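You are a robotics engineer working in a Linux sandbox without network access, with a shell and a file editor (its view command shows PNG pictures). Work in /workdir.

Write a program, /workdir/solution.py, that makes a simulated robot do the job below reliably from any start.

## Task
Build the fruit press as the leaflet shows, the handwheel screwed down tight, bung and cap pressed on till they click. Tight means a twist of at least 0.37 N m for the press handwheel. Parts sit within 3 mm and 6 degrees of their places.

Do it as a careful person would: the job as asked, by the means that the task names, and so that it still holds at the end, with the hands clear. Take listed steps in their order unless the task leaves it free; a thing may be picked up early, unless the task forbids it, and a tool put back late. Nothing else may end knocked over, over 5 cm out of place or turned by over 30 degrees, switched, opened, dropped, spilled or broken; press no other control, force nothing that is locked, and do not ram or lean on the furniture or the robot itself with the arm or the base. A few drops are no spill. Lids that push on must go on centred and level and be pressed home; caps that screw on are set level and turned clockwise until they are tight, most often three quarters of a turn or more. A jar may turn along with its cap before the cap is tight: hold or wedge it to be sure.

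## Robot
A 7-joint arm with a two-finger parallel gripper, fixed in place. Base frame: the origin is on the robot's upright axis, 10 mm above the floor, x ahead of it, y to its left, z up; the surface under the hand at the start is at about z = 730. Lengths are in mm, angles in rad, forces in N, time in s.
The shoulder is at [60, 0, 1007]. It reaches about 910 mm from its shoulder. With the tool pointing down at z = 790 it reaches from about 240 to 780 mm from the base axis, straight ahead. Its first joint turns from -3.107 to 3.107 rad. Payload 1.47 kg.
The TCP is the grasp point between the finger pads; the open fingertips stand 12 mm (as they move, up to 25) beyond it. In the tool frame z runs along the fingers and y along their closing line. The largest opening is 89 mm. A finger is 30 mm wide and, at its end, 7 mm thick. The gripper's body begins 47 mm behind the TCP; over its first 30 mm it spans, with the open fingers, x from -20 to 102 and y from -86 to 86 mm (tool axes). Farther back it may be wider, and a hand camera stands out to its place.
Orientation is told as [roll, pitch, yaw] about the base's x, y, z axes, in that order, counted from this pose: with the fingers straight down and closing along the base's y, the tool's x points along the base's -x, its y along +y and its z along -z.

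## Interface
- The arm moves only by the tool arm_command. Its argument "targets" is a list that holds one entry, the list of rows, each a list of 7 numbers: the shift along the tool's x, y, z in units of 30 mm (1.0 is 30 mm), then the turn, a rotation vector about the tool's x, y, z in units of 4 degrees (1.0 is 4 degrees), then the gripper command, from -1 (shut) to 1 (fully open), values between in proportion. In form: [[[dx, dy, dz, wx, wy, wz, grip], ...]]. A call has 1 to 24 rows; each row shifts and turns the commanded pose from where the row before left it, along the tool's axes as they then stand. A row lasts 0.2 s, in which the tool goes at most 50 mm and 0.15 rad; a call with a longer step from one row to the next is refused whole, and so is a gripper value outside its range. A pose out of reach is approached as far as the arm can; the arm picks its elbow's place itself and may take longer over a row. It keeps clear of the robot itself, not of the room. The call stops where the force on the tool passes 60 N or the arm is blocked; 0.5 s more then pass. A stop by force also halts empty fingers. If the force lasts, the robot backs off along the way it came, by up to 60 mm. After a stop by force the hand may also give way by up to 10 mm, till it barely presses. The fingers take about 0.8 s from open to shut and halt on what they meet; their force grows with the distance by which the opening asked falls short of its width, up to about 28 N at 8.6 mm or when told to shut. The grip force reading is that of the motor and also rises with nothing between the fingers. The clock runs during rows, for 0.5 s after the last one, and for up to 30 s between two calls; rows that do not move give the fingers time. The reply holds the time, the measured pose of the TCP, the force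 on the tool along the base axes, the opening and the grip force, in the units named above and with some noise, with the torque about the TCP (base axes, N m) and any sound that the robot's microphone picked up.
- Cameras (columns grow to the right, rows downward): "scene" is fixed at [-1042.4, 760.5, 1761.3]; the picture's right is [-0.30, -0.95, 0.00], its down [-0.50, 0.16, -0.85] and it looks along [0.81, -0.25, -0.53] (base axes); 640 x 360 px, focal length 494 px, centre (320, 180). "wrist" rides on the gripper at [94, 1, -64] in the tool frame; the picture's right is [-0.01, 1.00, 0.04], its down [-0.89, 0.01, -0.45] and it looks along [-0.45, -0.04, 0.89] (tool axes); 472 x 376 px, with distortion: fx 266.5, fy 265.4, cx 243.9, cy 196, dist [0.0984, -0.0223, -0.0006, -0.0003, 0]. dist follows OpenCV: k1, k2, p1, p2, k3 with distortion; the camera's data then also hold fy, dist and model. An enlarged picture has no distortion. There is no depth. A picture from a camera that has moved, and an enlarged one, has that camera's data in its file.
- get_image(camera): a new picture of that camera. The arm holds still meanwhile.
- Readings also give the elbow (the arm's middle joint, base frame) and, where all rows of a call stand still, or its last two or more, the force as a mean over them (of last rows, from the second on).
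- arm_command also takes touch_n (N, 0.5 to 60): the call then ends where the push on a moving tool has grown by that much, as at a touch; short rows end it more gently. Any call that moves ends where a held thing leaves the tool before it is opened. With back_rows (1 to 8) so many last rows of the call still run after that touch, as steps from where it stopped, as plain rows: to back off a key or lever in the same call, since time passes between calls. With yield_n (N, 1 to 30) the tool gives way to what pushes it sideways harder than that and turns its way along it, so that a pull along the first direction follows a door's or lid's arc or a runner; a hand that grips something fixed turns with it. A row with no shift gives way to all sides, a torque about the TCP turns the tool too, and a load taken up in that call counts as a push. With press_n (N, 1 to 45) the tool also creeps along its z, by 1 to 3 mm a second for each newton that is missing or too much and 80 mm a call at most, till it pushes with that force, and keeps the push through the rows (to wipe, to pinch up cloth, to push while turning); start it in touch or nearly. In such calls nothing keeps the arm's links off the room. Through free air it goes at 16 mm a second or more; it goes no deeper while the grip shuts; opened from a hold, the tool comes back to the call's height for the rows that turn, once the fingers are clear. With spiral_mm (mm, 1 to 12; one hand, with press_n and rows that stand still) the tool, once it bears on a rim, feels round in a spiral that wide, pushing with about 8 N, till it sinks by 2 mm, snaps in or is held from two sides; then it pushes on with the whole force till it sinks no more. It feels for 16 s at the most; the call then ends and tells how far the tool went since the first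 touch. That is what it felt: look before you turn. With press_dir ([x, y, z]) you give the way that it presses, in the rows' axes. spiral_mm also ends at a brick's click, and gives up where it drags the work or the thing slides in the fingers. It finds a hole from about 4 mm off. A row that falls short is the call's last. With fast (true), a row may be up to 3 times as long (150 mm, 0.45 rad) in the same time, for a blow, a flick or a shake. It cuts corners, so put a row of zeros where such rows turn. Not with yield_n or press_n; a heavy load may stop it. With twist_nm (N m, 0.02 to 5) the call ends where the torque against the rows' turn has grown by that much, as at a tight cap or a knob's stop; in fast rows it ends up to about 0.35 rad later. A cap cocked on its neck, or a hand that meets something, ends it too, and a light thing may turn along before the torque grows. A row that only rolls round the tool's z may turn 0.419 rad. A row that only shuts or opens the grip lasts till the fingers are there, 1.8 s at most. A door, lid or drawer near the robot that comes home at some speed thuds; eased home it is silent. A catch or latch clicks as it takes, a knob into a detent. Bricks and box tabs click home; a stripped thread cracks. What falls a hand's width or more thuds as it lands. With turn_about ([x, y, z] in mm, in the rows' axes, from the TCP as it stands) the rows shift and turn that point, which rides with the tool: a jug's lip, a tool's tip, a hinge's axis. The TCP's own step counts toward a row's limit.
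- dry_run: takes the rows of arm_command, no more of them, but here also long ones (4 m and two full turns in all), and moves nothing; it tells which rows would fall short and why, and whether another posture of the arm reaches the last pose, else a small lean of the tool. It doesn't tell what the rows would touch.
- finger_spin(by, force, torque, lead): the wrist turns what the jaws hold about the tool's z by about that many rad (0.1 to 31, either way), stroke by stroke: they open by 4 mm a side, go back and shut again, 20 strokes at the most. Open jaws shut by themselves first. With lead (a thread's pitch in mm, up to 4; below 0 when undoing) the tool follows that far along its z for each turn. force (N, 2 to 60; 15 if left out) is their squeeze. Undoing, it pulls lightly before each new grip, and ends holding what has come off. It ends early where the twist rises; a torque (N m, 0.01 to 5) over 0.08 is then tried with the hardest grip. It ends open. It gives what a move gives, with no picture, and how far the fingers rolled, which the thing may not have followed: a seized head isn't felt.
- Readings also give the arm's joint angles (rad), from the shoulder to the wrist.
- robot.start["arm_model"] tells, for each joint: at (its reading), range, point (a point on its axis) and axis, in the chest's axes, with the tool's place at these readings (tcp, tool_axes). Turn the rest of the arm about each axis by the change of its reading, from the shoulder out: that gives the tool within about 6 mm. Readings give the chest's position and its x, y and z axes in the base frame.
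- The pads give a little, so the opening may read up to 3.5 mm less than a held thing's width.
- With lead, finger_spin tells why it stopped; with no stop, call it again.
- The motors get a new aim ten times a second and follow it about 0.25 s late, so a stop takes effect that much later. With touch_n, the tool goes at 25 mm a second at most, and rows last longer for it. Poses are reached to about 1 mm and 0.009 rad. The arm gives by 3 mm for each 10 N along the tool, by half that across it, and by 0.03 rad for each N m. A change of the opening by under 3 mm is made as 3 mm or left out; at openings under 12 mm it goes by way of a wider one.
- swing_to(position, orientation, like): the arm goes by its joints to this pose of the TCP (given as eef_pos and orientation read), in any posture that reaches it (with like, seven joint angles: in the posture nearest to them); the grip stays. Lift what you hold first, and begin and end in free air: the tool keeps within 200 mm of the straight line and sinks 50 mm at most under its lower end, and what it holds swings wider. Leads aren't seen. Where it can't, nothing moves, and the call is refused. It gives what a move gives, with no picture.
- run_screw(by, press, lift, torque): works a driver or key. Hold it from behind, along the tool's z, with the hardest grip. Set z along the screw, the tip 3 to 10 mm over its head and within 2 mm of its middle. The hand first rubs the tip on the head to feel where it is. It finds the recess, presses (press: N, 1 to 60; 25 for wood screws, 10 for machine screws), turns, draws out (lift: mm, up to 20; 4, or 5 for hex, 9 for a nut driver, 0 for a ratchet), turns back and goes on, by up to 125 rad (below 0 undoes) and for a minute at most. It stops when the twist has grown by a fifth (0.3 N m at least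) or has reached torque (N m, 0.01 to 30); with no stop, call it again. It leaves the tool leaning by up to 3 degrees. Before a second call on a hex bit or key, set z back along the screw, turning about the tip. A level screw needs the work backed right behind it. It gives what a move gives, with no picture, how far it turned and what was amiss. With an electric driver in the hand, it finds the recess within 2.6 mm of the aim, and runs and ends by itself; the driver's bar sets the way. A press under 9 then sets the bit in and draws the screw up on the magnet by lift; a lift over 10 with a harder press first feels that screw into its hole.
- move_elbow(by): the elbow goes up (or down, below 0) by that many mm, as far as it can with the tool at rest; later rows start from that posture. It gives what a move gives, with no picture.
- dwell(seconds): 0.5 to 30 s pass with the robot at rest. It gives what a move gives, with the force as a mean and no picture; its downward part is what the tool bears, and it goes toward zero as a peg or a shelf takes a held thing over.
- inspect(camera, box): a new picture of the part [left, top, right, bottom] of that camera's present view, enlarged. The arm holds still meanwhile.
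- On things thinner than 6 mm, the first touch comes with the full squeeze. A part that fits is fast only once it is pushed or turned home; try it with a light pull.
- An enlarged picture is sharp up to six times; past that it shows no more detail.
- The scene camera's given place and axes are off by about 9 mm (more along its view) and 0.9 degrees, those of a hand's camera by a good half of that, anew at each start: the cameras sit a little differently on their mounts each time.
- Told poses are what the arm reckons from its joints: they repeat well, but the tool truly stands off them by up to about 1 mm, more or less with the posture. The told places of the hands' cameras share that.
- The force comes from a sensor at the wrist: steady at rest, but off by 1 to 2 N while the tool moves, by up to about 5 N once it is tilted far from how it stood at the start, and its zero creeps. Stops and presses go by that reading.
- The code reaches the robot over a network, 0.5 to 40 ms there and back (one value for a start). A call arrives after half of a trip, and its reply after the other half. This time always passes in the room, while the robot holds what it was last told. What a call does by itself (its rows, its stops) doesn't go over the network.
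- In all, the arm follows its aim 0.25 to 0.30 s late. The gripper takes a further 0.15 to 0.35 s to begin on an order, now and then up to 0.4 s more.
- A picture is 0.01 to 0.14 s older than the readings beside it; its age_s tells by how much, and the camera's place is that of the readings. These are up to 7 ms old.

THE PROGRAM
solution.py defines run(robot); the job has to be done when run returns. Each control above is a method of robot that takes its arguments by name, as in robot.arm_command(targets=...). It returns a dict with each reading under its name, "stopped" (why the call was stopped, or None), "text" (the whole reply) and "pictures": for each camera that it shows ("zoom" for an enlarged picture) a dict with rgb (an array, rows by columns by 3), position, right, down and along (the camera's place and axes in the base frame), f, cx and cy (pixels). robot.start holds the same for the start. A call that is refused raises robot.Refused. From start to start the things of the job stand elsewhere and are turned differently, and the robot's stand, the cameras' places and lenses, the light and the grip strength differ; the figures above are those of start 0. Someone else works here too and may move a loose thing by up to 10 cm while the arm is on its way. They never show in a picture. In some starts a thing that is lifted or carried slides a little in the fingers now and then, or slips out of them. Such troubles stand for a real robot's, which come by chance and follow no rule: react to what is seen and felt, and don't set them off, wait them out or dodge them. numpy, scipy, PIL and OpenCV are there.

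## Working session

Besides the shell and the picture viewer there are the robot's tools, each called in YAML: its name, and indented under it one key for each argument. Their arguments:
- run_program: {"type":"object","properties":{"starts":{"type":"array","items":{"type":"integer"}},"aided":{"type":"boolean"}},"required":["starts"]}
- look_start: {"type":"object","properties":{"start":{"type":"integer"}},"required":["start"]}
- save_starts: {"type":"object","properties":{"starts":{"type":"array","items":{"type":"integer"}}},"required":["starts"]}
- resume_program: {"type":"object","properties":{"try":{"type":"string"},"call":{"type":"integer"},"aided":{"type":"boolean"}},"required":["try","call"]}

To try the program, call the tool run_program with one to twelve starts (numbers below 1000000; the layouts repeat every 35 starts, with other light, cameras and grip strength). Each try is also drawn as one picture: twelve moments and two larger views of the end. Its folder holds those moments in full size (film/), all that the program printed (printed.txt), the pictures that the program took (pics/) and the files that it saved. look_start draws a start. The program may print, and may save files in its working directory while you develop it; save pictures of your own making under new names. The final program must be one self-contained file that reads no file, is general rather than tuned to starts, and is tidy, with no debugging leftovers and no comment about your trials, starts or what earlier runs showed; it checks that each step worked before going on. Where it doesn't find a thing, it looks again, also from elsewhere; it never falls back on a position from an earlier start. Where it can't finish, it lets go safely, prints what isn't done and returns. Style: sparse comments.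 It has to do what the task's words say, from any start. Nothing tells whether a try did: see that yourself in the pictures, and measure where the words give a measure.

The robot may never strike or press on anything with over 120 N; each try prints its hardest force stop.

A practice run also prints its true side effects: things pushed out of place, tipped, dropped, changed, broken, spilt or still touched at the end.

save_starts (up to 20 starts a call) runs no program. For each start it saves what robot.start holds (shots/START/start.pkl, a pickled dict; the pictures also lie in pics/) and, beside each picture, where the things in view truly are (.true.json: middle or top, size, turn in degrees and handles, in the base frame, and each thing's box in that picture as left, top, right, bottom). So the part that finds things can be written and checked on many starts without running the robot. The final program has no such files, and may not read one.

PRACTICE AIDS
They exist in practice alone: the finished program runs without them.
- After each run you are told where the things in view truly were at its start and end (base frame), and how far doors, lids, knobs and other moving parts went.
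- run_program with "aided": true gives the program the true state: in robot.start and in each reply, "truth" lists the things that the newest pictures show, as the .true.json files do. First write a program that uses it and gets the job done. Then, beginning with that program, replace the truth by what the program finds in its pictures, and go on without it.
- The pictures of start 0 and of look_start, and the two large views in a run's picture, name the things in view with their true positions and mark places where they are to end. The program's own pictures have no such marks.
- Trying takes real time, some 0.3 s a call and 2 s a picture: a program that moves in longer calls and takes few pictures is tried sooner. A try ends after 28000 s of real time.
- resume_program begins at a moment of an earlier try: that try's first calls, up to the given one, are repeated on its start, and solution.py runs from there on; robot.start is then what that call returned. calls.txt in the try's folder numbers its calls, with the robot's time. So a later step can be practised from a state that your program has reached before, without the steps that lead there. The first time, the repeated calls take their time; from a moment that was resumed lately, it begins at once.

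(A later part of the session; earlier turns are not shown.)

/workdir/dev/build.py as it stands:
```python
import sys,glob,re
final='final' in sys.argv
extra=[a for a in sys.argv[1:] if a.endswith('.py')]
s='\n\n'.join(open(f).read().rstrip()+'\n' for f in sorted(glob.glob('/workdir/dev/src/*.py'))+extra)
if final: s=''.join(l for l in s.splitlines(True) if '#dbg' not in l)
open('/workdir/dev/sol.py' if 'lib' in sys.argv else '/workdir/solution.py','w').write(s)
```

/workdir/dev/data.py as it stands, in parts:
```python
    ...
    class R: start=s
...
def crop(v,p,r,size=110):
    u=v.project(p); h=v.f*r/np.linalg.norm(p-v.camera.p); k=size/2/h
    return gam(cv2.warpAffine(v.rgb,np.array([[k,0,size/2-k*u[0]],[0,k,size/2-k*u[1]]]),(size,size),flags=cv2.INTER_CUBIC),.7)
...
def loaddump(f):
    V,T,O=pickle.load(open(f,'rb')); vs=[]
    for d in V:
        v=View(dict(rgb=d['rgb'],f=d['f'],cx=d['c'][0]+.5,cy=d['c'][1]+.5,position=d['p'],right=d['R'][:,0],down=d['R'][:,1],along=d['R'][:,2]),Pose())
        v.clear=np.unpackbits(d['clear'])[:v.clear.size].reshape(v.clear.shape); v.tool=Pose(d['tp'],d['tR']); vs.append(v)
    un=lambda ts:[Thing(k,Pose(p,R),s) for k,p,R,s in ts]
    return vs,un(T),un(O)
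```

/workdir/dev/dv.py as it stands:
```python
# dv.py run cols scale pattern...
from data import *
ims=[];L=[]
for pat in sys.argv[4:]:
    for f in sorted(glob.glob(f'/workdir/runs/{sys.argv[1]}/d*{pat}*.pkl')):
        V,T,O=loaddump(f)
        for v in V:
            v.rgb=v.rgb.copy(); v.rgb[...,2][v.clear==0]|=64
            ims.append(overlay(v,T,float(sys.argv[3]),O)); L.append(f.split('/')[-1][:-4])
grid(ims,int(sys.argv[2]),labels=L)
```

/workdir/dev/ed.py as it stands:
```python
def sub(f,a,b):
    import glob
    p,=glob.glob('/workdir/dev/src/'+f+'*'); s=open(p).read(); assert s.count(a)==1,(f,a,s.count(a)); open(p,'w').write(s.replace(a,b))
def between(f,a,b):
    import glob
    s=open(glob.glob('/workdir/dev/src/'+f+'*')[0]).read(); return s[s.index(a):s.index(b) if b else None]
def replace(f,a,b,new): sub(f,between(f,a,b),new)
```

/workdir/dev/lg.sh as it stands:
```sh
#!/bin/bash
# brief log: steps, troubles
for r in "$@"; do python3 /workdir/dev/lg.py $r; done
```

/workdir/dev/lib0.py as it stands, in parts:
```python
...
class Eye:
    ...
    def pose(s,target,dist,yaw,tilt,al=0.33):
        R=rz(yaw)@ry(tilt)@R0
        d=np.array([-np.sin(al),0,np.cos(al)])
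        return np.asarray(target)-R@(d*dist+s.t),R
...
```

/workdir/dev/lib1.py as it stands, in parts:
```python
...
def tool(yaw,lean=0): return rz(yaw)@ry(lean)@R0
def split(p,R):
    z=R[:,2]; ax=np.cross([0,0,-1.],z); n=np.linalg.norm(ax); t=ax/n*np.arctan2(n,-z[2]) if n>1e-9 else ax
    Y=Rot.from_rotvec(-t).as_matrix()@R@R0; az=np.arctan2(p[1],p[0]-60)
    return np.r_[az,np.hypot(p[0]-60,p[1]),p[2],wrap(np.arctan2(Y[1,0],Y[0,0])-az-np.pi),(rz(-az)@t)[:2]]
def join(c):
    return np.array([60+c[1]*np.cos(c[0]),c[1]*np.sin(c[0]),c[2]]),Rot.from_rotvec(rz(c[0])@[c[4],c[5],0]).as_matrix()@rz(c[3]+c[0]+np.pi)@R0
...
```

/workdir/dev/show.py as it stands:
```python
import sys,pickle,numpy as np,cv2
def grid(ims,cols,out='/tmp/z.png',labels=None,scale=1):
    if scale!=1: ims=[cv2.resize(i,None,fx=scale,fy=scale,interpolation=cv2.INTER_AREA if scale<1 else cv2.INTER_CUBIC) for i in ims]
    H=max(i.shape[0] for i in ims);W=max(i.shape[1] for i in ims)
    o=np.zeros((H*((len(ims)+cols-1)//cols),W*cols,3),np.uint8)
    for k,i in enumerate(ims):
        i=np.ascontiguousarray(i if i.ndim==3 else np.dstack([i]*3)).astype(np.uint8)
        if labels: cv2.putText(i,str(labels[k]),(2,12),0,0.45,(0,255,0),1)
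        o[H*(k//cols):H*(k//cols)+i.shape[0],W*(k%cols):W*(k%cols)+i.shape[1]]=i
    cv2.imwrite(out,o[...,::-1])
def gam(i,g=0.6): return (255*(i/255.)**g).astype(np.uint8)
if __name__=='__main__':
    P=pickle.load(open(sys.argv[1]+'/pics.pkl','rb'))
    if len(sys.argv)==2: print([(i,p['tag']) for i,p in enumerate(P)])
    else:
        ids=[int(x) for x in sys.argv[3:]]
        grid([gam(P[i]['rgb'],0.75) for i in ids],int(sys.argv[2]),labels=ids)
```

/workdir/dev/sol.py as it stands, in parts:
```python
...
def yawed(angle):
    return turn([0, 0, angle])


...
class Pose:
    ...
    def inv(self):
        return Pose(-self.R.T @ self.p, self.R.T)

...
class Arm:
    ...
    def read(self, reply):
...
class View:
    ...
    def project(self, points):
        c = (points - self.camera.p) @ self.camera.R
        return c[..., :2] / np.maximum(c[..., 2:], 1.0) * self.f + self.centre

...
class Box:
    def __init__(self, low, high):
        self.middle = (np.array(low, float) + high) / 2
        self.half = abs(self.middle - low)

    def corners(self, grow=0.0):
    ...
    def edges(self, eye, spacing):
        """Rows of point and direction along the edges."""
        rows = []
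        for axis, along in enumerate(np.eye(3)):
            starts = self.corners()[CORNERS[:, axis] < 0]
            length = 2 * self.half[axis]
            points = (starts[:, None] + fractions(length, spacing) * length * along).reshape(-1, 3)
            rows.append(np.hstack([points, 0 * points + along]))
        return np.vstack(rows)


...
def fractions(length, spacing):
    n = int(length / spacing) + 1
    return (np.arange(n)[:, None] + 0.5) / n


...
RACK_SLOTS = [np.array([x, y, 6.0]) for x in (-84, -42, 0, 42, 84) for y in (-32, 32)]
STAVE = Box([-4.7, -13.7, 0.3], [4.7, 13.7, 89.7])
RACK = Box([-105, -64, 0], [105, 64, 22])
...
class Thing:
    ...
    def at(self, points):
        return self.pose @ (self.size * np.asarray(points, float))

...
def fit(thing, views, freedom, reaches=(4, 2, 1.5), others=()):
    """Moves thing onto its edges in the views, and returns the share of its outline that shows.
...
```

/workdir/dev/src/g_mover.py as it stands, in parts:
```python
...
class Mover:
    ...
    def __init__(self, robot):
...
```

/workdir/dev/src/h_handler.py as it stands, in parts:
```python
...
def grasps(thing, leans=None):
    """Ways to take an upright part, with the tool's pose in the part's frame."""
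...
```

```bash
cd /workdir; dev/lg.sh runs/049_start*; tail -c 600 runs/049_start5/printed.txt; tail -3 runs/049_start5/calls.txt
```

```text
== 049_start0  top72.1 stave@194:5probes stave@340:low2.7 stave@340:low2.7 stave@340:low2.7 stave@370:1probes stave@432:low4.5 stave@432:low4.5 stave@432:low4.5 
  hoop@510 STOPPED 522.3 stopped in row 4: the held thing left the tool; the commanded pose is now the measured one [486.6 117.2 839.3] ['set
  hoop@510 hoop: it slipped out of the fingers
  hoop@510 look_for hoop ['0.19'] [469.1 136.6 740.6] [ 4.8 -38.7 10.4]
  rel5.8 [3.3 0.4 2.5 4.6] o5.9 o3.5 o3.3 o2.7 o2.1 o0.5 [3.1 2.8 3. 3.2] o2.0 o1.0 plate@802:low68.8 plate@802:low68.1 plate@802:low68.0 
  plate@802 pressing plate: the pressing plate does not go down
  T0.48,0.69,0.76 top196.6 END [420.2 338.6 730.1]
== 049_start15 base0.38(bung@108) 
   look_for handwheel ['0.09'] [ 397.3 -549.7 752.9] [0.3 0.9 8.6]
  snap top71.7 stave@230:1probes stave@263:1probes stave@297:4probes rel3.3 [1.6 1.8 1.6 1.7] o5.9 o2.5 o0.2 [1.6 1.8 1.7 1.4] o1.0 handwheel@869:20probes 
  handwheel@869 handwheel: the handwheel would not go in
  handwheel@869:20probes 
  handwheel@869 handwheel: the handwheel would not go in
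  T0.33,0.63,0.40,0.64 handwheel@869:7probes snap top195.9 END [ 591.5 -195.2 744.3]
== 049_start2 hold0.35(hoop@474) snap top71.4 stave@335:low3.6 stave@335:low3.4 stave@335:low3.5 stave@364:low3.8 stave@364:low3.5 stave@364:low3.0 stave@392:low3.5 stave@392:low3.4 stave@392:low3.2 stave@420:low3.9 stave@420:low3.8 stave@420:low3.8 stave@446:low4.7 stave@446:low4.5 stave@446:low4.3 
  hoop@474 SLID
  hoop@474 hold 0.35 foot [-1.5 1.4 2.2] turn [ 4.2 -1.2 0. ] s 1.014 rel4.8 [-0.8 4.8 7.2 1.8] o3.1 o3.4 o2.7 o2.3 o2.5 o2.4 [2.5 2.1 2.2 1.7] o2.5 o2.2 o2.2 o2.3 o2.3 o1.9 
  ring@894 SLID
  ring@894 hold 0.52 foot [-4.4 0. -4.1] turn [-0. -2.5 -0. ] s 0.996 ring@894:low31.4 T0.37,0.41,0.33,0.34,0.48,0.50,0.45,0.66 handwheel@921:1probes top197.0 END [474.5 382.7 749.6]
== 049_start24 check0.19(bung@101) 
   look_for handwheel ['0.13'] [ 66.9 -663.7 757.3] [ 0.5 -0.8 9.1]
  bung@101 SLID
  bung@101 heard thud 128.6
  bung@101 heard thud, thud 129.9
  bung@101 bung: the bung does not show where it was
  bung@101 look_for bung ['0.04', '0.02'] [ 731.5 -136.7 758.4] [189.3 117.1 10.3]
  bung@101 look_for bung ['0.03', '0.02'] [ 79.1 -706.4 758.4] [-463.1 -452.7 10.3]
  bung@101 bung: the bung cannot be found
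  bung@101 look_for bung ['0.04', '0.01'] [395.5 -65.4 758.4] [-146.7 188.4 10.3]
  bung@101 look_for bung ['0.04', '0.02'] [ 81.5 -704.7 758.4] [-460.8 -450.9 10.3]
  bung@101 bung: the bung cannot be found
  bung@101 look_for bung ['0.05', '0.02'] [393.9 -65.8 758.4] [-148.3 188. 10.3]
  bung@101 look_for bung ['0.03', '0.01'] [ 81.7 -705. 758.4] [-460.6 -451.2 10.3]
  bung@101 bung: the bung cannot be found
  bung@101 look_for bung ['0.05', '0.02'] [396. -67.4 758.4] [-146.2 186.4 10.3]
  bung@101 look_for bung ['0.03', '0.02'] [ 243.1 -674.5 758.4] [-299.2 -420.8 10.3]
  bung@101 bung: the bung cannot be found
  bung@101 look_for bung ['0.02', '0.02'] [ 683.9 -215.4 758.4] [141.6 38.3 10.3]
  bung@101 look_for bung ['0.05', '0.02'] [ 81. -705.8 758.4] [-461.2 -452.1 10.3]
  bung@101 bung: the bung cannot be found
  bung@101 Stopped: the bung cannot be found. Not fitted: bung, drain grid, stave, stave, stave, stave, stave, stave, stave, stave, stave, st
  END [ 332.2 -508.8 748.2]
== 049_start27 hold0.39(cap@975) 
  bung@51 top 80.6 15 [-0.7 0.2 -2.7] 20 [-1.3 -0. -3.3] 25 [-1.5 -0.4 -4.5] 30 [-1.6 -0.3 -5.3] 35 [-2.4 -0.4 -5.6] STOPPED 165.6 stopped i
  snap top71.9 stave@223:1probes stave@408:low4.6 stave@408:low4.3 
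  hoop@460 SLID
  rel3.0 [1.8 2.4 2. 2. ] o6.6 o3.9 o0.4 [2.1 1.9 1.9 2. ] o0.4 T0.25,0.50,0.70,0.67 snap top196.2 END [534.1 350.2 735.4]
== 049_start29 check0.29(stave@268) hold0.39(plate@784) snap top72.9 stave@223:low4.4 
  stave@268 STOPPED 280.5 stopped in row 12: the held thing left the tool; the commanded pose is now the measured on [ 430.1 199.4 1025.3] ['g
  stave@268 heard thud 280.5
  stave@268 stave: it slipped out of the fingers
  stave@268 look_for stave ['0.12', '0.11', '0.06'] [498.8 178. 738.8] [ 61.1 -21.6 4.4]
  stave@268 stave: the stave does not show where it was
  stave@268 look_for stave ['0.29', '0.16', '0.07'] [ 570.2 -179.8 738.8] [ 7.3 13.1 4.4]
  stave@491:low2.9 stave@491:low2.9 stave@491:low3.1 stave@546:low3.4 stave@572:low3.8 rel7.5 [2.7 2.7 2.6 2.7] o1.2 [2.6 2.6 2.6 2.6] o0.7 plate@784 hold 0.39 foot [4.9 0.2 0.3] turn [0. 3.9 0. ] s 1.015 plate@784 hold 0.60 foot [-4.1 0.3 0.2] turn [ 0.1 -3.6 0.1] s 0.996 plate@784:1probes 
  block@862 SLID
  T0.47,0.36,0.70,0.53 snap top197.0 END [502.9 -13. 734.5]
== 049_start3 base0.20(hoop@479) 
  bung@42 top 77.0 15 [-0.3 0.4 -1.3] 20 [-0.2 0.1 -2. ] 25 [-0.9 -0. -2.7] STOPPED 152.0 stopped in row 3: the force on the tool passed its
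  snap top71.5 stave@183:low6.0 stave@183:low5.9 stave@183:low6.0 
  stave@183 stave: the stave does not go down
  stave@260:low3.4 stave@260:low3.4 stave@260:low3.4 stave@443:1probes rel4.7 [1.7 2.6 1.9 2.3] o2.9 o0.2 
  hoop@479 follow stopped: t: 631.3
  hoop@479 out of reach, approached as far as the arm can: row 3 (row 3: the arm is stretched; short by 5.0 mm and 0.122 rad)
  hoop@479 hoop: out of reach
  [2. 2.1 2.3 2.2] o0.7 
  hoop@479 follow stopped: t: 734.6
  hoop@479 out of reach, approached as far as the arm can: row 3 (row 3: the arm is stretched; short by 5.0 mm and 0.122 rad)
  hoop@479 hoop: out of reach
  [2.2 2.1 1.9 2.2] o1.9 o1.1 
  hoop@479 follow stopped: t: 854.6
  hoop@479 out of reach, approached as far as the arm can: row 3 (row 3: the arm is stretched; short by 4.0 mm and 0.105 rad)
  hoop@479 hoop: out of reach
  [1.9 2.1 2.1 2.3] o1.7 o0.3 
  hoop@479 follow stopped: t: 971.5
  hoop@479 out of reach, approached as far as the arm can: row 3 (row 3: the arm is stretched; short by 5.0 mm and 0.122 rad)
  hoop@479 hoop: out of reach
  [2.1 2.2 2.2 2.2] o2.4 o0.9 
  hoop@479 follow stopped: t: 1094.2
  hoop@479 out of reach, approached as far as the arm can: row 3 (row 3: the arm is stretched; short by 4.0 mm and 0.087 rad)
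  hoop@479 hoop: out of reach
  [2.1 2.4 2.1 2. ] 
  hoop@479 hoop: the base does not show where it was
  hoop@479 Stopped: the base does not show where it was. Not fitted: hoop, pressing plate, block, block, thrust ring, handwheel, cap.
  END [436.8 502.3 732. ]
== 049_start33 check0.28(stave@372) 
   look_for bung ['0.16', '0.05'] [ 254.7 -763.9 755.6] [ 0.7 -10.5 9.6]
  snap top71.6 
  stave@372 STOPPED 385.1 stopped in row 5: the held thing left the tool; the commanded pose is now the measured one [ 470.8 -161.3 906. ] ['e
  stave@372 stave: it slipped out of the fingers
  stave@372 look_for stave ['0.07', '0.07', '0.06'] [ 491. -302.9 758.9] [ 20.2 -140.9 13. ]
  stave@372 stave: the fingers did not close on the stave
  stave@372 look_for stave ['0.08', '0.13', '0.12'] [ 636.4 -263.9 758.9] [142.6 41.5 13. ]
  stave@372 stave: the stave does not show where it was
  stave@372 look_for stave ['0.10', '0.12', '0.11'] [ 562. -116.9 758.9] [-74.4 147.1 13. ]
  stave@372 stave: the hand cannot get at the stave
  stave@372 stave: the hand cannot get at the stave
  stave@372 stave: the hand cannot get at the stave
  stave@372 Stopped: the hand cannot get at the stave. Not fitted: stave, stave, stave, stave, stave, hoop, pressing plate, block, block, thru
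  END [ 361. -295. 745.9]
== 049_start34 hold0.33(hoop@473) top71.6 stave@283:1probes rel3.7 [2.1 2.2 2. 2.2] o3.6 o1.8 o0.5 [2.2 2.1 2. 2. ] o0.9 T0.42,0.65,0.45,0.93 
  cap@1010 SLID
  cap@1010 hold 0.57 foot [-0.7 0.3 -3.7] turn [0. 2.9 0. ] s 0.997 cap@1010 hold 0.42 foot [ 0.7 0. -0.4] turn [0. 4.9 0. ] s 0.991 top196.4 END [ 491.9 -318.5 738. ]
== 049_start5  
== 049_start7  
  bung@51 STOPPED 118.4 stopped in row 16: the held thing left the tool; the commanded pose is now the measured on [279.5 375.8 784.4] ['rea
  bung@51 bung: it slipped out of the fingers
  bung@51 look_for bung ['0.12', '0.04'] [283.5 346.9 752.4] [ -4.8 -11.7 9.7]
  snap top72.3 stave@330 hold 0.64 foot [ 3.7 -0.6 -0.1] turn [-0.2 2.3 -0.1] s 0.999 stave@469:low2.5 stave@469:low2.6 stave@469:low2.6 rel3.0 [10.1 2.5 2.9 2.8] o3.1 o1.5 o1.0 [2.9 2.5 3.2 2.2] o1.2 T0.48,0.61,0.64 handwheel@830:1probes top196.6 END [504.6 335.6 742.7]
== 049_start8 base0.39(stave@488) snap top71.7 stave@179:1probes stave@272:low3.1 stave@272:low3.0 stave@272:low3.0 stave@301:low4.3 stave@301:low4.2 stave@301:low4.1 stave@330:low10.2 stave@330:low10.0 stave@330:low9.5 stave@330:4probes 
  stave@330 stave: the stave does not go down
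  stave@419:low10.0 stave@419:low10.1 stave@419:2probes rel3.4 [2.3 2. 2. 2.3] o2.3 o0.3 [2.3 2.4 2.2 2.2] o4.3 o0.6 T0.33,0.48,0.68,0.66 snap top196.6 END [369.6 403.1 743.2]
   untwist [-1.595, -0.588, 1.841, 1.335, 0.298, 1.765, 2.044]
cal 5695 [  1.1  -2.7  -3.4  -6.5  -1.6  12.3 744.5] 0.52
   find_base 0.66
full rack 0.10 [324.9 479.9 791.8]
hoop 0.15 [342.9 -67.2 754.7]
pressing plate 0.12 [509.4   1.1 774.2]
block 0.19 [460.9 346.1 754.4]
block 0.15 [658.  -11.1 754.4]
handwheel 0.10 [ 634.4 -216.3  753.4]
thrust ring 0.12 [298.1 104.9 748.5]
bung 0.12 [ 533.4 -203.5  754.6]
cap 0.10 [289.7 239.3 754.4]
drain grid 0.12 [ 390.4 -255.1  752.5]
bung 54.3
73 54.4 s inspect
74 54.4 s inspect
75 84.4 s dry_run
```

```bash
cd /workdir; cat /sys/fs/cgroup/memory.max /sys/fs/cgroup/memory.events /sys/fs/cgroup/memory.peak 2>/dev/null; free -m; nproc; dmesg 2>/dev/null | tail -3; cat dev/m.py | head -40; sed -n 14,26p runs/049_start24/printed.txt | cut -c1-200
```

```text
               total        used        free      shared  buff/cache   available
Mem:            3983         381        3033          13         800        3601
Swap:              0           0           0
2
import sys; sys.path.insert(0,'/workdir/dev')
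from mock import *
def one(n):
  b,r=builder(n,len(sys.argv)!=2); B=b.bench; t0=time.time(); out=[]
  for t,seat,f,*_ in b.steps():
    k=len(r.takes)
    try: f(t,b.seat(*seat))
    except Trouble as e: out.append('FAIL '+str(e)); b.held=None
    if t.kind=='handwheel': t.pose=b.seat(157.5)
    if len(r.takes)-k>1: out.append(f'{t.kind}x{len(r.takes)-k}')
  print(n,round(r.t),r.calls,round(time.time()-t0),round(r.worst),out,flush=True)
import multiprocessing as mp
cv2.setNumThreads(1)
with mp.Pool(os.cpu_count()) as p: p.map(one,list(map(int,sys.argv[1:])) if sys.argv[1:] else [n for n in range(35) if os.path.exists(f'/tmp/found{n}.pkl')],1)
drain grid 0.30 [-140.9 -478.4  756.3]
   look_for handwheel ['0.13'] [  66.9 -663.7  757.3] [ 0.5 -0.8  9.1]
bung 101.4
   plan 3.2 [ -0.5 572.6 775.4   2.2   0.    0. ] [ -0.5 541.1 775.4   0.2   0.   -0. ]
   check bung 0.66 [-0.5  1.8 -0.2] yaw 0.9 tilt 90.0 s 0.995 twin 0.49
   grip w 19.6 of 20.8 [-0.   0.5  0.5] [0.1 0.6 0.5]
   SLID
   hold 0.40 foot [-2.3  0.2 -3.2] turn [ 0. -1. -0.] s 0.998
   down [ 0.  -0.2 -5.1]
   heard thud 128.6
   heard thud, thud 129.9
   plan 4.3 [ -0.5 528.1 776.4   0.2   0.2  -1. ] [ -0.5 554.8 784.5   1.   -0.5   0.3]
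   check bung 0.19 [ 3.7  4.8 -0. ] yaw 8.7 tilt 90.0 s 0.997 twin 0.18
```

```bash
cd /workdir && awk '$2>112 && $2<136' runs/049_start24/calls.txt | grep -v dry | tr '\n' ';'; ls runs/049_start24 | head -12; cd dev; python3 dv.py 049_start24 3 0.85 002_check 003_hold 004_check
```

```text
88 115.3 s arm_command;89 116.1 s arm_command;90 116.1 s inspect;91 117.1 s arm_command;92 118.8 s arm_command;93 120.2 s arm_command;94 124.0 s arm_command;95 124.0 s inspect;96 124.8 s arm_command;97 127.4 s arm_command;98 128.6 s arm_command;99 129.9 s arm_command;100 131.1 s arm_command;103 132.9 s arm_command;104 135.0 s arm_command;105 135.0 s inspect;calls.txt
d001_look_handwheel.pkl
d002_check_bung.pkl
d003_hold_bung.pkl
d004_check_bung.pkl
d005_look_bung.pkl
d006_look_bung.pkl
d007_look_bung.pkl
d008_look_bung.pkl
d009_look_bung.pkl
d010_look_bung.pkl
d011_look_bung.pkl
```

View /tmp/z.png

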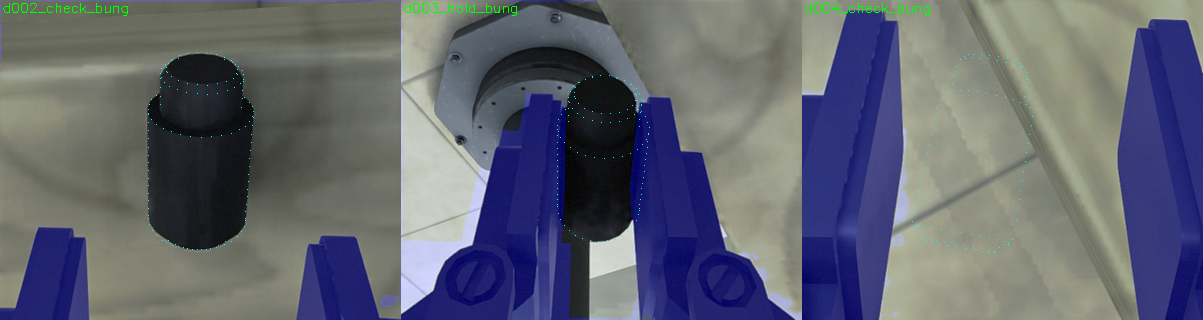

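```bash
cd /workdir && awk '/^handwheel 8/,0' runs/049_start15/printed.txt | tr -s ' ' | cut -c1-100 | awk 'NR<20 || !/probe/ || (NR>66)' | head -64; ls runs/049_start15 | grep wheel
```

```text
handwheel 869.1
 plan 0.5 [ -1. 645. 771.6 0.1 0. 0. ] [ -0.4 566.2 943.8 -0. 0. 0. ]
 check handwheel 0.56 [ 1.1 -0.4 0. ] yaw 0.3 tilt 0.0 s 1.002 
 grip w 49.0 of 47.9 [ 0.4 -0. -0.6] [-1. 0.1 0.3]
 hold 0.51 foot [-0.2 0.3 0. ] turn [-0. -0.1 -0. ] s 0.999
 base 0.56 [0.8 0.3 0. ] 0.02
 probe [0. 0. 0.] True [ 0.3 0.3 -1. ] [-1.5 0.5 -0.3]
 hold 0.54 foot [ 0. 0.1 -0.2] turn [ 0. 0.3 -0. ] s 0.998
 base 0.56 [0.5 0.5 0. ] 0.00
 probe [0. 0. 0.] True [ 0.1 -0. -1.1] [-2.3 1.2 -0.2]
 hold 0.54 foot [-0. -0.1 -0. ] turn [-0. 0.1 0. ] s 0.999
 base 0.55 [0.7 0.3 0.1] 0.02
 probe [1.4 0. 0. ] True [ 0.5 0.3 -1.4] [-1.3 0.3 -0.2]
 probe [0.7 1.2 0. ] True [ 0.6 0.4 -1.3] [-1. -1.1 -0.5]
 probe [-0.7 1.2 0. ] True [ 0.1 0.6 -1.4] [ 2.6 -0.9 -2. ]
 probe [-1.4 0. 0. ] True [-0.8 0.3 -1.4] [ 2.2 1. -2. ]
 probe [-0.7 -1.2 0. ] True [-0.8 0.1 -1.2] [ 0.2 2.6 -1. ]
 probe [ 0.7 -1.2 0. ] True [-0.6 -0.8 -1. ] [-4.3 1.1 0.3]
 hold 0.54 foot [ 0. -0. -0.2] turn [0. 0.2 0. ] s 0.998
 base 0.55 [-0. -0.6 0. ] 0.01
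handwheel: the handwheel would not go in
 hold 0.57 foot [ 0.3 -0. -0.4] turn [-0. 0.4 0. ] s 0.998
 down [-0.2 -0.3 0.1]
 plan 0.5 [ -1. 528.3 771.6 -0. 0. 0. ] [ -0.4 566.2 943.8 -0. 0. 0. ]
 check handwheel 0.55 [-0.4 0.3 0. ] yaw 0.0 tilt 0.0 s 1.000 
 grip w 49.0 of 47.9 [-0.1 0.1 0.2] [-0.7 0.1 -0.2]
 hold 0.52 foot [-0. 0.2 -0.1] turn [ 0. 0. -0.] s 0.999
 base 0.55 [-1.5 1.5 -0. ] 0.01
 hold 0.53 foot [-0. 0.1 -0.1] turn [ 0. -0. -0.] s 0.999
 base 0.56 [-1.3 1.7 0. ] 0.01
 hold 0.53 foot [ 0. -0.1 -0.1] turn [ 0. 0.3 -0. ] s 0.999
 base 0.57 [-1.5 1.3 0. ] 0.02
 hold 0.53 foot [ 0.3 -0.1 -0.1] turn [-0. 0.4 0. ] s 1.001
 base 0.57 [-1.6 0.9 -0. ] 0.02
handwheel: the handwheel would not go in
 hold 0.57 foot [-0. -0. 0.] turn [-0. 0.3 0. ] s 0.999
 down [ 0.5 -0.5 -0.3]
 plan 0.5 [ -1. 528.3 771.6 -0. 0. 0. ] [ -0.4 566.2 943.8 -0. 0. 0. ]
 check handwheel 0.55 [ 0.6 -0.1 -0. ] yaw 0.1 tilt 0.0 s 1.000 
 grip w 49.0 of 47.9 [-0.1 0.3 0. ] [-1.2 0.7 -0.2]
 hold 0.51 foot [-0.2 0.1 0.2] turn [0. 0.2 0. ] s 0.999
 base 0.54 [-3.7 0.8 0. ] -0.00
 probe [0. 0. 0.] True [-0. 0.1 -0.8] [-1.5 0.4 -0.8]
 hold 0.52 foot [-0. 0.1 -0. ] turn [-0. 0.2 0. ] s 0.999
 base 0.52 [-3.6 1.1 0. ] -0.01
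 probe [0. 0. 0.] True [-0.1 -0.1 -0.8] [-0.2 0.1 -5. ]
 hold 0.53 foot [ 0.4 -0.1 -0.5] turn [-0. 0.1 0. ] s 0.999
 base 0.54 [-3.2 0.9 0. ] -0.00
 probe [1.4 0. 0. ] True [-0.7 0.7 -2.3] [-2.6 0.6 -5.5]
 probe [0.7 1.2 0. ] True [-0.6 0.5 -2.3] [-2.5 0.8 -3.5]
 probe [-0.7 1.2 0. ] True [-0.7 0.6 -2.4] [ 0. 0.6 -0.7]
 probe [-1.4 0. 0. ] True [-1. 0.5 -2.3] [-0.7 1.4 -1.2]
 probe [-0.7 -1.2 0. ] True [-0.9 0.1 -2.5] [-1.3 2.4 -2.9]
 turn 86 184.0 [0.5 1. 0.2] [4. 1.5 1.7] 0.03
 felt [ 0.2 -0.3 -0.4] 183.6
 plan 0.6 [ -0.4 563. 947.3 -0.5 -0. 0. ] [ -0.4 563. 947.3 -0.5 -0. 0. ]
 check handwheel 0.55 [ 0.2 -0.3 0.2] yaw 0.1 tilt 0.0 s 1.006 
 grip w 49.0 of 47.9 [-0.1 -0.1 -0.1] [-1.1 0.1 -0.5]
 regrip 1.1 [0.2 0.5 0.2] [-1.1 0.1 -0.4]
 turn 225 179.9 [-0.3 -0.2 0.1] [-1.2 -0.8 1.9] 0.02
 regrip 1.1 [ 0.1 -0.3 0.4] [-1.1 0.4 0.4]
 turn 240 175.9 [0.2 0.1 0.4] [-0.9 0.2 2.1] 0.01
 regrip 1.4 [-0.1 -0.4 0.2] [-0.9 0.3 -0.6]
 turn 240 171.9 [0.1 0. 0.2] [-1.2 0.5 2.4] 0.02
d001_look_handwheel.pkl
d073_check_handwheel.pkl
d074_hold_handwheel.pkl
d076_hold_handwheel.pkl
d078_hold_handwheel.pkl
d080_hold_handwheel.pkl
d082_hold_handwheel.pkl
d083_check_handwheel.pkl
d084_hold_handwheel.pkl
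d086_hold_handwheel.pkl
d088_hold_handwheel.pkl
d090_hold_handwheel.pkl
d092_hold_handwheel.pkl
d093_check_handwheel.pkl
d094_hold_handwheel.pkl
d096_hold_handwheel.pkl
d098_hold_handwheel.pkl
d100_check_handwheel.pkl
```

```bash
cd /workdir && for f in runs/04[89]_start*/printed.txt; do awk '/^handwheel [0-9]+\.[0-9]$/,/^cap /' $f | grep -m3 "probe\|turn [0-9]\|felt" | tr -s ' ' | sed 's/probe \[0. 0. 0.\]//' | cut -c1-42 | tr '\n' '|'; echo; done | grep .; awk '/^stave 330/,/^stave 4[45]/' runs/049_start8/printed.txt | tr -s ' ' | grep -v "plan\|base\|check" | cut -c1-90; awk '/^plate 802/,/does not/' runs/049_start0/printed.txt | tr -s ' '| cut -c1-100; grep -h -B1 -A2 "passed its" runs/049_start{27,3}/printed.txt | tr -s ' ' | cut -c1-330
```

```text
  False [ 0.1 -0.4 -4.1] [ 1.2 -0.5 -1.6]| turn 86 181.2 [ 0.6 -0.7 0. ] [ 5.9 -1.1 | felt [-0.3 0. -1.3] 179.9|
  True [ 0.1 -0.2 -4. ] [ 0.1 0.1 -2.7]| turn 86 182.4 [ 0.5 0.3 -0.2] [2.4 1.6 1.| felt [ 0.4 0.5 -0.1] 182.4|
  False [ 0.3 -0.1 -4.2] [ 0.2 -0.7 -1.4]| turn 86 181.4 [-0.8 -0.2 -0.1] [ 2.4 -1.3| felt [-0.2 -0.2 -0.8] 180.5|
  False [-0.3 0. -4.1] [ 0. 0.2 -1.8]| turn 86 178.1 [-0.1 0.1 0.3] [3. 2.5 0.3]| felt [ 0.6 0.1 -0.7] 177.4|
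  True [ 0.3 0.3 -1. ] [-1.5 0.5 -0.3]|  True [ 0.1 -0. -1.1] [-2.3 1.2 -0.2]| probe [1.4 0. 0. ] True [ 0.5 0.3 -1.4] [|
  True [ 0.7 0.4 -4.8] [-0.1 0.8 -1.9]| turn 86 181.1 [ 0.4 -1.6 0. ] [ 1.9 -1.9 | felt [ 0.3 -0.5 -1.2] 179.8|
  False [-0.2 -0.1 -4.9] [-0.5 0. -1.7]| turn 86 180.2 [ 0. -1.2 -0. ] [5.3 0.8 0.| felt [-0. 0.1 -1.1] 179.1|
  False [-0. -0.3 -4.8] [ 0.2 0.4 -1.5]| turn 86 180.6 [ 0.3 -0.1 0.2] [ 4. -2.6 -| felt [ 0.6 -0.7 -0.5] 180.1|
  False [-0.2 0.3 -4.3] [-0.5 0. -1.6]| turn 86 180.1 [-0.3 -0.6 -0.2] [-2.2 -2.6| felt [-0.1 0.3 -1.5] 178.5|
  True [-0.1 -0.4 -2.9] [-1.7 -0.6 -0.8]| turn 86 183.7 [ 0.4 -0. 0.1] [4.4 1.4 1.2| felt [ 0.2 0.5 -1.6] 182.1|
  False [-0.1 -0.2 -4.4] [ 0.1 0.3 -1.2]| turn 86 180.1 [ 0.9 -0.7 -0.1] [ 2.9 -0.8| felt [ 0.1 -0.1 -1.5] 178.6|
plate 802.2
 plan 4.0 [ 0.3 760. 800.9 0.8 0.4 -0.4] [ 0.7 493.5 856.7 1.4 0.6 -0.1]
 check pressing plate 0.67 [-0.7 0.5 0.1] yaw 0.0 tilt 0.0 s 1.002 
 grip w 35.7 of 35.4 [-0.8 0.2 0.5] [ 0.4 -0.2 0. ]
 hold 0.68 foot [0.7 0.2 0.1] turn [ 0.1 -1.3 0.1] s 1.006
 base 0.80 [0.4 0.4 0.1] 0.00
 probe [0. 0. 0.] False [-0.3 -0.1 -6.3] [ 0.5 -0.2 -0.6]
 lower 68.8 [ 0.9 -1. -0.8]
 lower 68.1 [ 0.6 -0.3 0.5]
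 lower 68.0 [ 0.6 -0.3 0.7]
pressing plate: the pressing plate does not go down
 started [1.1 0.8 0. ] [-0.1 -0.7 -2.1] [-0.4 -0.6 12.6]
 top 80.6 15 [-0.7 0.2 -2.7] 20 [-1.3 -0. -3.3] 25 [-1.5 -0.4 -4.5] 30 [-1.6 -0.3 -5.3] 35 [-2.4 -0.4 -5.6] STOPPED 165.6 stopped in row 2: the force on the tool passed its limit at 60 N (the readings are from af [451.9 337.3 829.9] ['run', 'fit_part', 'press_home', 'press', 'send']
 heard snap 165.6
40 [-2.6 -1.2 -8.9] top 71.9
--
 started [ 0.5 0.3 -0.8] [-0.8 -1.2 -3. ] [-0.1 -0.6 12.2]
 top 77.0 15 [-0.3 0.4 -1.3] 20 [-0.2 0.1 -2. ] 25 [-0.9 -0. -2.7] STOPPED 152.0 stopped in row 3: the force on the tool passed its limit at 60 N (the readings are from af [423.5 420.8 827.7] ['run', 'fit_part', 'press_home', 'press', 'send']
 heard snap 152.0
30 [-1.1 -0.4 -6.5] top 71.5
```

```bash
cd /workdir; awk '/^stave 3[23]/,/^stave 4[45]/' runs/049_start8/printed.txt | tr -s ' ' | grep -v "plan\|base\|check" | cut -c1-80 | head -36; ls runs/049_start0 | grep "peek\|end\|plate" | tr '\n' ' '; grep spread runs/049_start0/printed.txt | tr -s ' ' | tr '\n' '|'
```

```text
stave 329.6
 grip w 9.7 of 9.4 [-0.2 -0.1 -0.3] [ 0.1 0.3 -0.1]
 hold 0.74 foot [ 0.8 -0.5 -0.7] turn [-0.1 1.1 -0. ] s 0.986
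 probe [0. 0. 0.] True [ 0.6 0.6 -1.5] [ 0.5 -1.5 -1. ]
 hold 0.81 foot [-0.2 -0.2 -0.5] turn [-0.1 0.2 -0. ] s 0.988
 probe [0. 0. 0.] True [ 0.1 0.5 -2.4] [ 0.2 -1.7 -1.2]
 hold 0.80 foot [-0.1 -0.4 -0.5] turn [-0.1 -0. -0. ] s 0.990
 probe [1.4 0. 0. ] True [ 0.6 1.2 -2.5] [ 0. -1. -1.5]
 probe [0.7 1.2 0. ] True [-0.4 1.5 -2.3] [ 0. -1.4 -0.5]
 probe [-0.7 1.2 0. ] False [-0.7 0.9 -2.9] [ 0.6 -3.5 5.3]
 lower 10.2 [ 0.4 -2.1 -0.6]
 lower 10.0 [ 1. -2. -0.5]
 lower 9.5 [-0.3 -1.5 -0.9]
stave: the stave does not go down
 hold 0.78 foot [ 1.6 0.7 -0.4] turn [0.2 1.5 0.1] s 0.989
 down [ 0.3 -0.1 -2.8]
 grip w 9.7 of 9.4 [-0. 0.3 -0.2] [-0. 1. 1.1]
 hold 0.69 foot [-0.8 -0.4 -0.4] turn [-0.1 0.5 -0. ] s 0.986
 probe [0. 0. 0.] False [ 0.9 -0.4 -6.8] [ 1.2 -1.5 -0.8]
 lower 0.7 [ 0.4 -1.1 -0.4]
stave 418.8
 grip w 9.7 of 9.4 [-0.5 0. -0.2] [-0.1 0.4 0. ]
 hold 0.71 foot [ 0.3 -0.8 -0.5] turn [-0.2 1. -0.1] s 0.986
 probe [0. 0. 0.] True [ 1.2 0.2 -2. ] [ 0.7 -0.6 -0.3]
 hold 0.77 foot [ 0. -0.2 -0.7] turn [-0.1 0.3 -0. ] s 0.985
 probe [0. 0. 0.] True [ 0.3 -0.2 -2.9] [ 0.4 -0.2 -0.4]
 hold 0.77 foot [-0.4 0. -0.6] turn [0. 0.1 0. ] s 0.986
 probe [1.4 0. 0. ] False [ 1.5 0.3 -2.8] [-1.6 -2. 5.6]
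 lower 10.0 [-0.5 -0.4 -1. ]
 lower 10.1 [-0.3 -0.3 -1. ]
 lower -1.9 [ 0.6 -0.3 -0.5]
stave 464.1
 grip w 9.7 of 9.4 [ 0.2 0.3 -0.6] [-0. 0.4 -0.1]
 hold 0.73 foot [ 0.5 -0.4 -0.6] turn [-0.1 1. -0. ] s 0.985
 probe [0. 0. 0.] False [ 0.4 0.1 -7.8] [ 0.6 -0.7 -0.7]
 lower 0.6 [0.4 0.2 0.3]
d053_peek_stave.pkl d055_peek_stave.pkl d057_peek_stave.pkl d059_peek_stave.pkl d061_peek_stave.pkl d063_peek_stave.pkl d065_peek_stave.pkl d067_peek_stave.pkl d068_check_pressingplate.pkl d069_hold_pressingplate.pkl d071_hold_pressingplate.pkl d072_check_pressingplate.pkl d073_hold_pressingplate.pkl d091_end_base.pkl d092_end_base.pkl  spread False 7.0 [-1.5 0.3 0.5]| spread False 7.2 [-0.4 -0. 0.1]| spread False 8.2 [-0. 0.2 -0.1]| spread False 7.9 [-2.2 0.1 2.2]| spread False 7.3 [-2.6 0.3 2.3]| spread False 7.4 [-0.7 0.4 0. ]| spread False 7.7 [-0.2 -0.2 0. ]| spread False 7.6 [0. 0. 0.]| spread False 8.5 [-0.2 -0.1 0. ]| spread False 8.9 [-0.2 0.2 -0.2]|
```

```bash
cd /workdir/dev && cat > t1.py <<'E'
from data import *
ims=[]
for f in ['063_peek_stave','067_peek_stave','092_end_base']:
    V,T,O=loaddump(f'/workdir/runs/049_start0/d{f}.pkl'); h=[t for t in T if t.kind=='hoop'][0]
    ims.append(crop(V[0],h.at([0,0,20]),78,420))
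grid(ims,3)
import re
X=[]
for f in glob.glob('/workdir/runs/049_start*/printed.txt')+glob.glob('/workdir/runs/042_start*/printed.txt'):
    s=open(f).read(); x=[]
    for m in re.finditer(r'\nstave \d+\.\d\n(?:.*\n){1,8}?   probe \[0. 0. 0.\] (\w+) \[(.*?)\]',s): x.append([m[1]=='True']+list(map(float,m[2].split())))
    if x: print(f.split('/')[3],len(x),np.mean(x,0).round(2).tolist()); X+=x
E
python3 t1.py
```

```text
049_start27 10 [0.1, -0.06, 0.15, -6.85]
049_start8 10 [0.3, 0.26, 0.1, -5.67]
049_start0 10 [0.2, 0.13, 0.06, -6.17]
049_start15 10 [0.3, 0.19, 0.21, -5.82]
049_start34 10 [0.1, 0.24, 0.09, -6.92]
049_start7 10 [0.0, 0.18, 0.04, -7.57]
049_start3 10 [0.1, 0.08, 0.05, -6.76]
049_start33 4 [0.0, 0.3, 0.12, -7.22]
049_start29 7 [0.0, 0.27, 0.03, -7.33]
049_start2 10 [0.0, 0.27, -0.02, -7.38]
042_start13 10 [0.2, 0.09, -0.25, -6.12]
042_start17 10 [0.1, 0.11, 0.02, -6.8]
```

View /tmp/z.png

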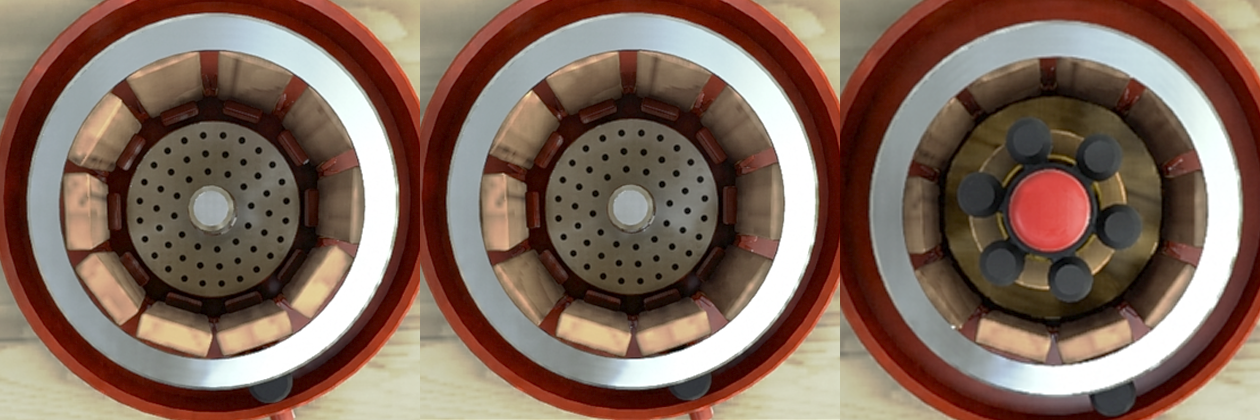

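```bash
cd /workdir/dev
cat > t1.py <<'E'
from ed import *
sub('d_','''    def __init__(self, low, high):
        self.middle = (np.array(low, float) + high) / 2
        self.half = abs(self.middle - low)
''','''    def __init__(self, low, high, edge_weights=(1, 1, 1)):
        self.middle = (np.array(low, float) + high) / 2
        self.half, self.edge_weights = abs(self.middle - low), edge_weights
''')
sub('d_','fractions(length, spacing) * length * along','fractions(length * self.edge_weights[axis], spacing) * length * along')
sub('d_','[4.7, 13.7, 89.7])','[4.7, 13.7, 89.7], (3, 1.2, 0.7))')
E
python3 t1.py; cat > t2.py <<'E'
from data import *
import re
for run in sorted(glob.glob('/workdir/runs/049_start*')):
    s=open(run+'/printed.txt').read(); L=s.split('\n'); holds=[i for i,l in enumerate(L) if l.startswith('   hold')]
    F=sorted(glob.glob(run+'/d*_hold_*')); out=[]
    for i,f in zip(holds,F):
        if 'stave' not in f: continue
        low=None
        for l in L[i+1:]:
            if l.startswith('   lower'): low=float(l.split()[1])
            if l.startswith('   hold') or l.startswith('stave'): break
        if low is None: continue
        V,T,O=loaddump(f); v=V[0]; t=T[0]; true=t.pose.p[2]-low
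        nom=min((v.tool@g.tool.inv() for g in grasps(t)),key=lambda p:np.linalg.norm(p.R-t.pose.R))
        th=Thing('stave',nom,O[0].size); tool=v.tool; x,y,z=tool.R.T; lever=nom.p-tool@[0,0,18]
        loose=np.array([np.r_[a+np.cross(b,lever),b,0] for a,b in ((.08*x,0*x),(4*z,0*x),(0*x,.03*y),(.3*y,0*x),(0*x,.003*x),(0*x,.003*z))])
        su=fit(th,[v],loose,(9,4,1.5),O)
        d=(th.pose.p-t.pose.p)@yawed(tool.yaw)
        out.append('%.1f/%.1f/%.1f'%(true-nom.p[2],th.pose.p[2]-true,d[0]))
    print(run[-7:],' '.join(out))
E
python3 t2.py
```

```text
_start0 -2.6/0.4/0.0 -2.6/2.2/0.1 -3.0/2.1/-0.0 -3.1/3.6/0.2 -0.3/4.2/0.4 -5.1/3.2/0.0 -2.3/1.5/-0.1 -6.6/7.7/0.3 -2.4/0.2/-0.3 -1.3/6.4/1.1
start15 -1.8/2.7/0.4 -1.0/0.6/-0.1 -1.7/1.7/0.2 -2.3/1.8/-0.1 -2.4/1.1/-0.2 -1.7/1.5/-0.2 -2.2/1.8/-0.1 -2.2/1.4/-0.1 -3.0/2.5/0.1 -3.1/2.4/0.0
_start2 -2.1/1.8/0.0 -2.4/1.8/-0.0 -1.3/1.3/0.1 -2.5/1.9/0.1 -2.2/0.9/-0.2 -5.7/4.7/0.0 -4.6/3.8/-0.1 -4.4/3.5/-0.2 -4.7/4.6/-0.1 -5.4/4.9/-0.1
start24 
start27 -0.4/3.6/0.4 -2.1/0.2/-0.2 -2.1/1.3/-0.2 -2.5/1.4/-0.1 -1.8/0.2/-0.3 -2.7/2.0/-0.1 -2.1/1.3/-0.2 -2.0/0.8/-0.2 -1.9/1.2/-0.2 -2.1/1.3/-0.1
start29 -1.9/0.3/-0.2 -1.6/0.2/-0.2 -2.3/0.8/-0.2 -2.3/1.0/-0.1 -2.0/2.2/0.1 -1.6/0.6/-0.1 -5.3/3.6/-0.1 -2.9/1.2/-0.1 -2.2/1.0/-0.1 -2.9/3.5/0.2
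_start3 -10.3/4.5/-0.8 -1.9/1.0/-0.1 -2.8/1.6/-0.1 -6.4/1.7/-0.7 -1.8/0.8/-0.2 -1.3/1.8/0.2 -0.4/0.5/-0.1 -2.2/0.9/-0.2 -2.6/1.8/-0.1 -0.7/0.7/-0.1 -0.7/0.3/-0.1
start33 -2.7/1.8/-0.1 -2.7/0.9/-0.3 -2.8/1.3/-0.2 -1.5/0.5/-0.2 -3.2/0.9/-0.2
start34 -2.1/1.4/0.0 -0.3/0.3/-0.2 -0.4/0.5/-0.1 -1.9/1.2/-0.1 -1.2/0.4/-0.1 -1.1/0.7/-0.1 -1.1/1.2/0.1 -1.9/1.1/-0.0 -1.6/0.8/-0.0 -1.9/1.1/-0.1
_start5 
_start7 -2.6/4.6/0.6 -1.6/1.4/0.0 -2.3/3.3/0.3 -2.1/0.9/-0.2 -2.8/-3.1/-0.8 -3.3/2.5/-0.0 -2.1/1.1/-0.0 -2.5/0.9/-0.2 -2.6/1.1/-0.3 -4.3/3.0/-0.2
_start8 -3.3/2.1/0.0 -2.8/1.0/-0.2 -2.0/0.8/-0.3 -4.4/2.1/-0.3 -2.6/1.7/-0.3 -12.3/11.0/0.1 -2.4/1.3/-0.1 -0.6/-0.5/0.0 -2.9/1.9/-0.0 -2.0/0.8/-0.2 -0.9/0.1/-0.2
```

```bash
cd /workdir/dev && cat > t1.py <<'E'
from data import *
ims=[]
for r,ks in (('2',(2,5,9)),('3',(0,2,4,5)),('0',(4,7,8,12,14))):
    F=sorted(glob.glob(f'/workdir/runs/049_start{r}/d*hold_stave.pkl'))
    for k in ks:
        V,T,O=loaddump(F[min(k,len(F)-1)]); v=V[0]; u=v.project(v.tool@np.array([0,0,25.])); k=1200/v.f
        ims.append(gam(cv2.warpAffine(v.rgb,np.array([[k,0,50-k*u[0]],[0,k,190-k*u[1]]]),(100,480)),.6))
grid(ims,12)
E
python3 t1.py
```

```text
(no output)
```

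View /tmp/z.png

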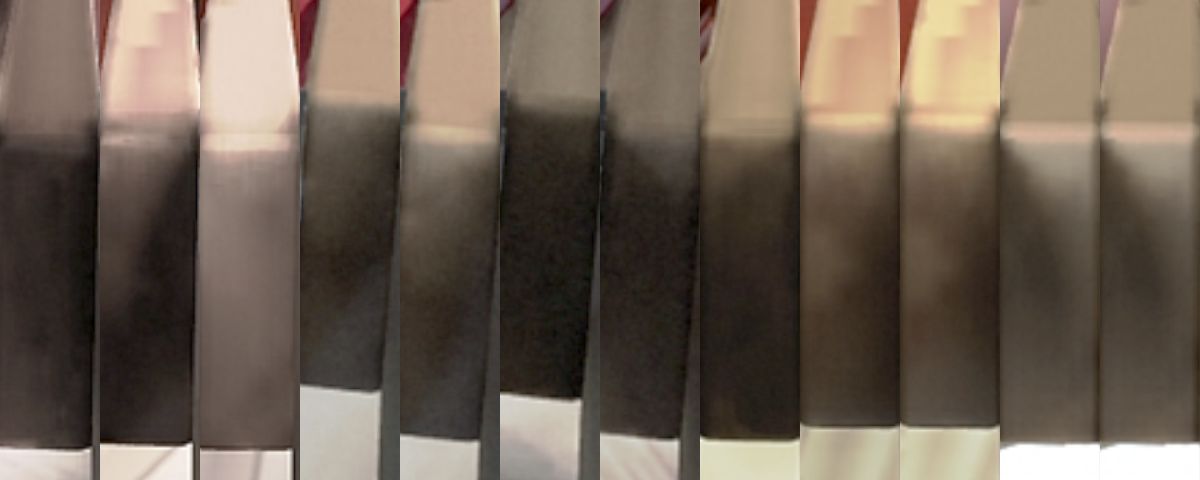

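```bash
cd /workdir/dev; sed -i 's/(4\*z,0\*x)/(5*UP,0*x)/; s/(9,4,1.5)/(8,4,1.5)/' t2.py; sed -i "s/out.append('%.1f\/%.1f\/%.1f'%(true-nom.p\[2\],th.pose.p\[2\]-true,d\[0\]))/out.append('%.0f,%.0f'%(true-nom.p[2]+2,th.pose.p[2]-nom.p[2]))/" t2.py; python3 t2.py
```

```text
_start0 -1,-3 -1,2 -1,1 -1,1 2,9 -3,-4 -0,2 -5,3 -0,-4 1,-1
start15 0,2 1,-1 0,0 -0,3 -0,-3 0,-0 -0,-1 -0,-1 -1,-1 -1,-1
_start2 -0,-1 -0,-1 1,-0 -1,-1 -0,-2 -4,-2 -3,-1 -2,-2 -3,-0 -3,-1
start24 
start27 2,6 -0,-3 -0,-2 -1,-2 0,-3 -1,-1 -0,-2 0,-2 0,-1 -0,-1
start29 0,-3 0,-3 -0,-3 -0,-2 0,-2 0,-2 -3,-7 -1,-3 -0,-2 -1,-2
_start3 -8,-10 0,-2 -1,-2 -4,-8 0,-2 1,1 2,0 -0,-2 -1,-1 1,0 1,-1
start33 -1,-2 -1,-4 -1,-3 0,-2 -1,-4
start34 -0,-1 2,-0 2,0 0,2 1,-1 1,-1 1,0 0,-1 0,-1 0,-1
_start5 
_start7 -1,4 0,-0 -0,3 -0,-2 -1,-11 -1,-2 -0,-2 -1,-3 -1,-3 -2,-2
_start8 -1,-2 -1,-3 0,-2 -2,-4 -1,3 -10,-2 -0,-2 1,-2 -1,2 0,-2 1,-2
```

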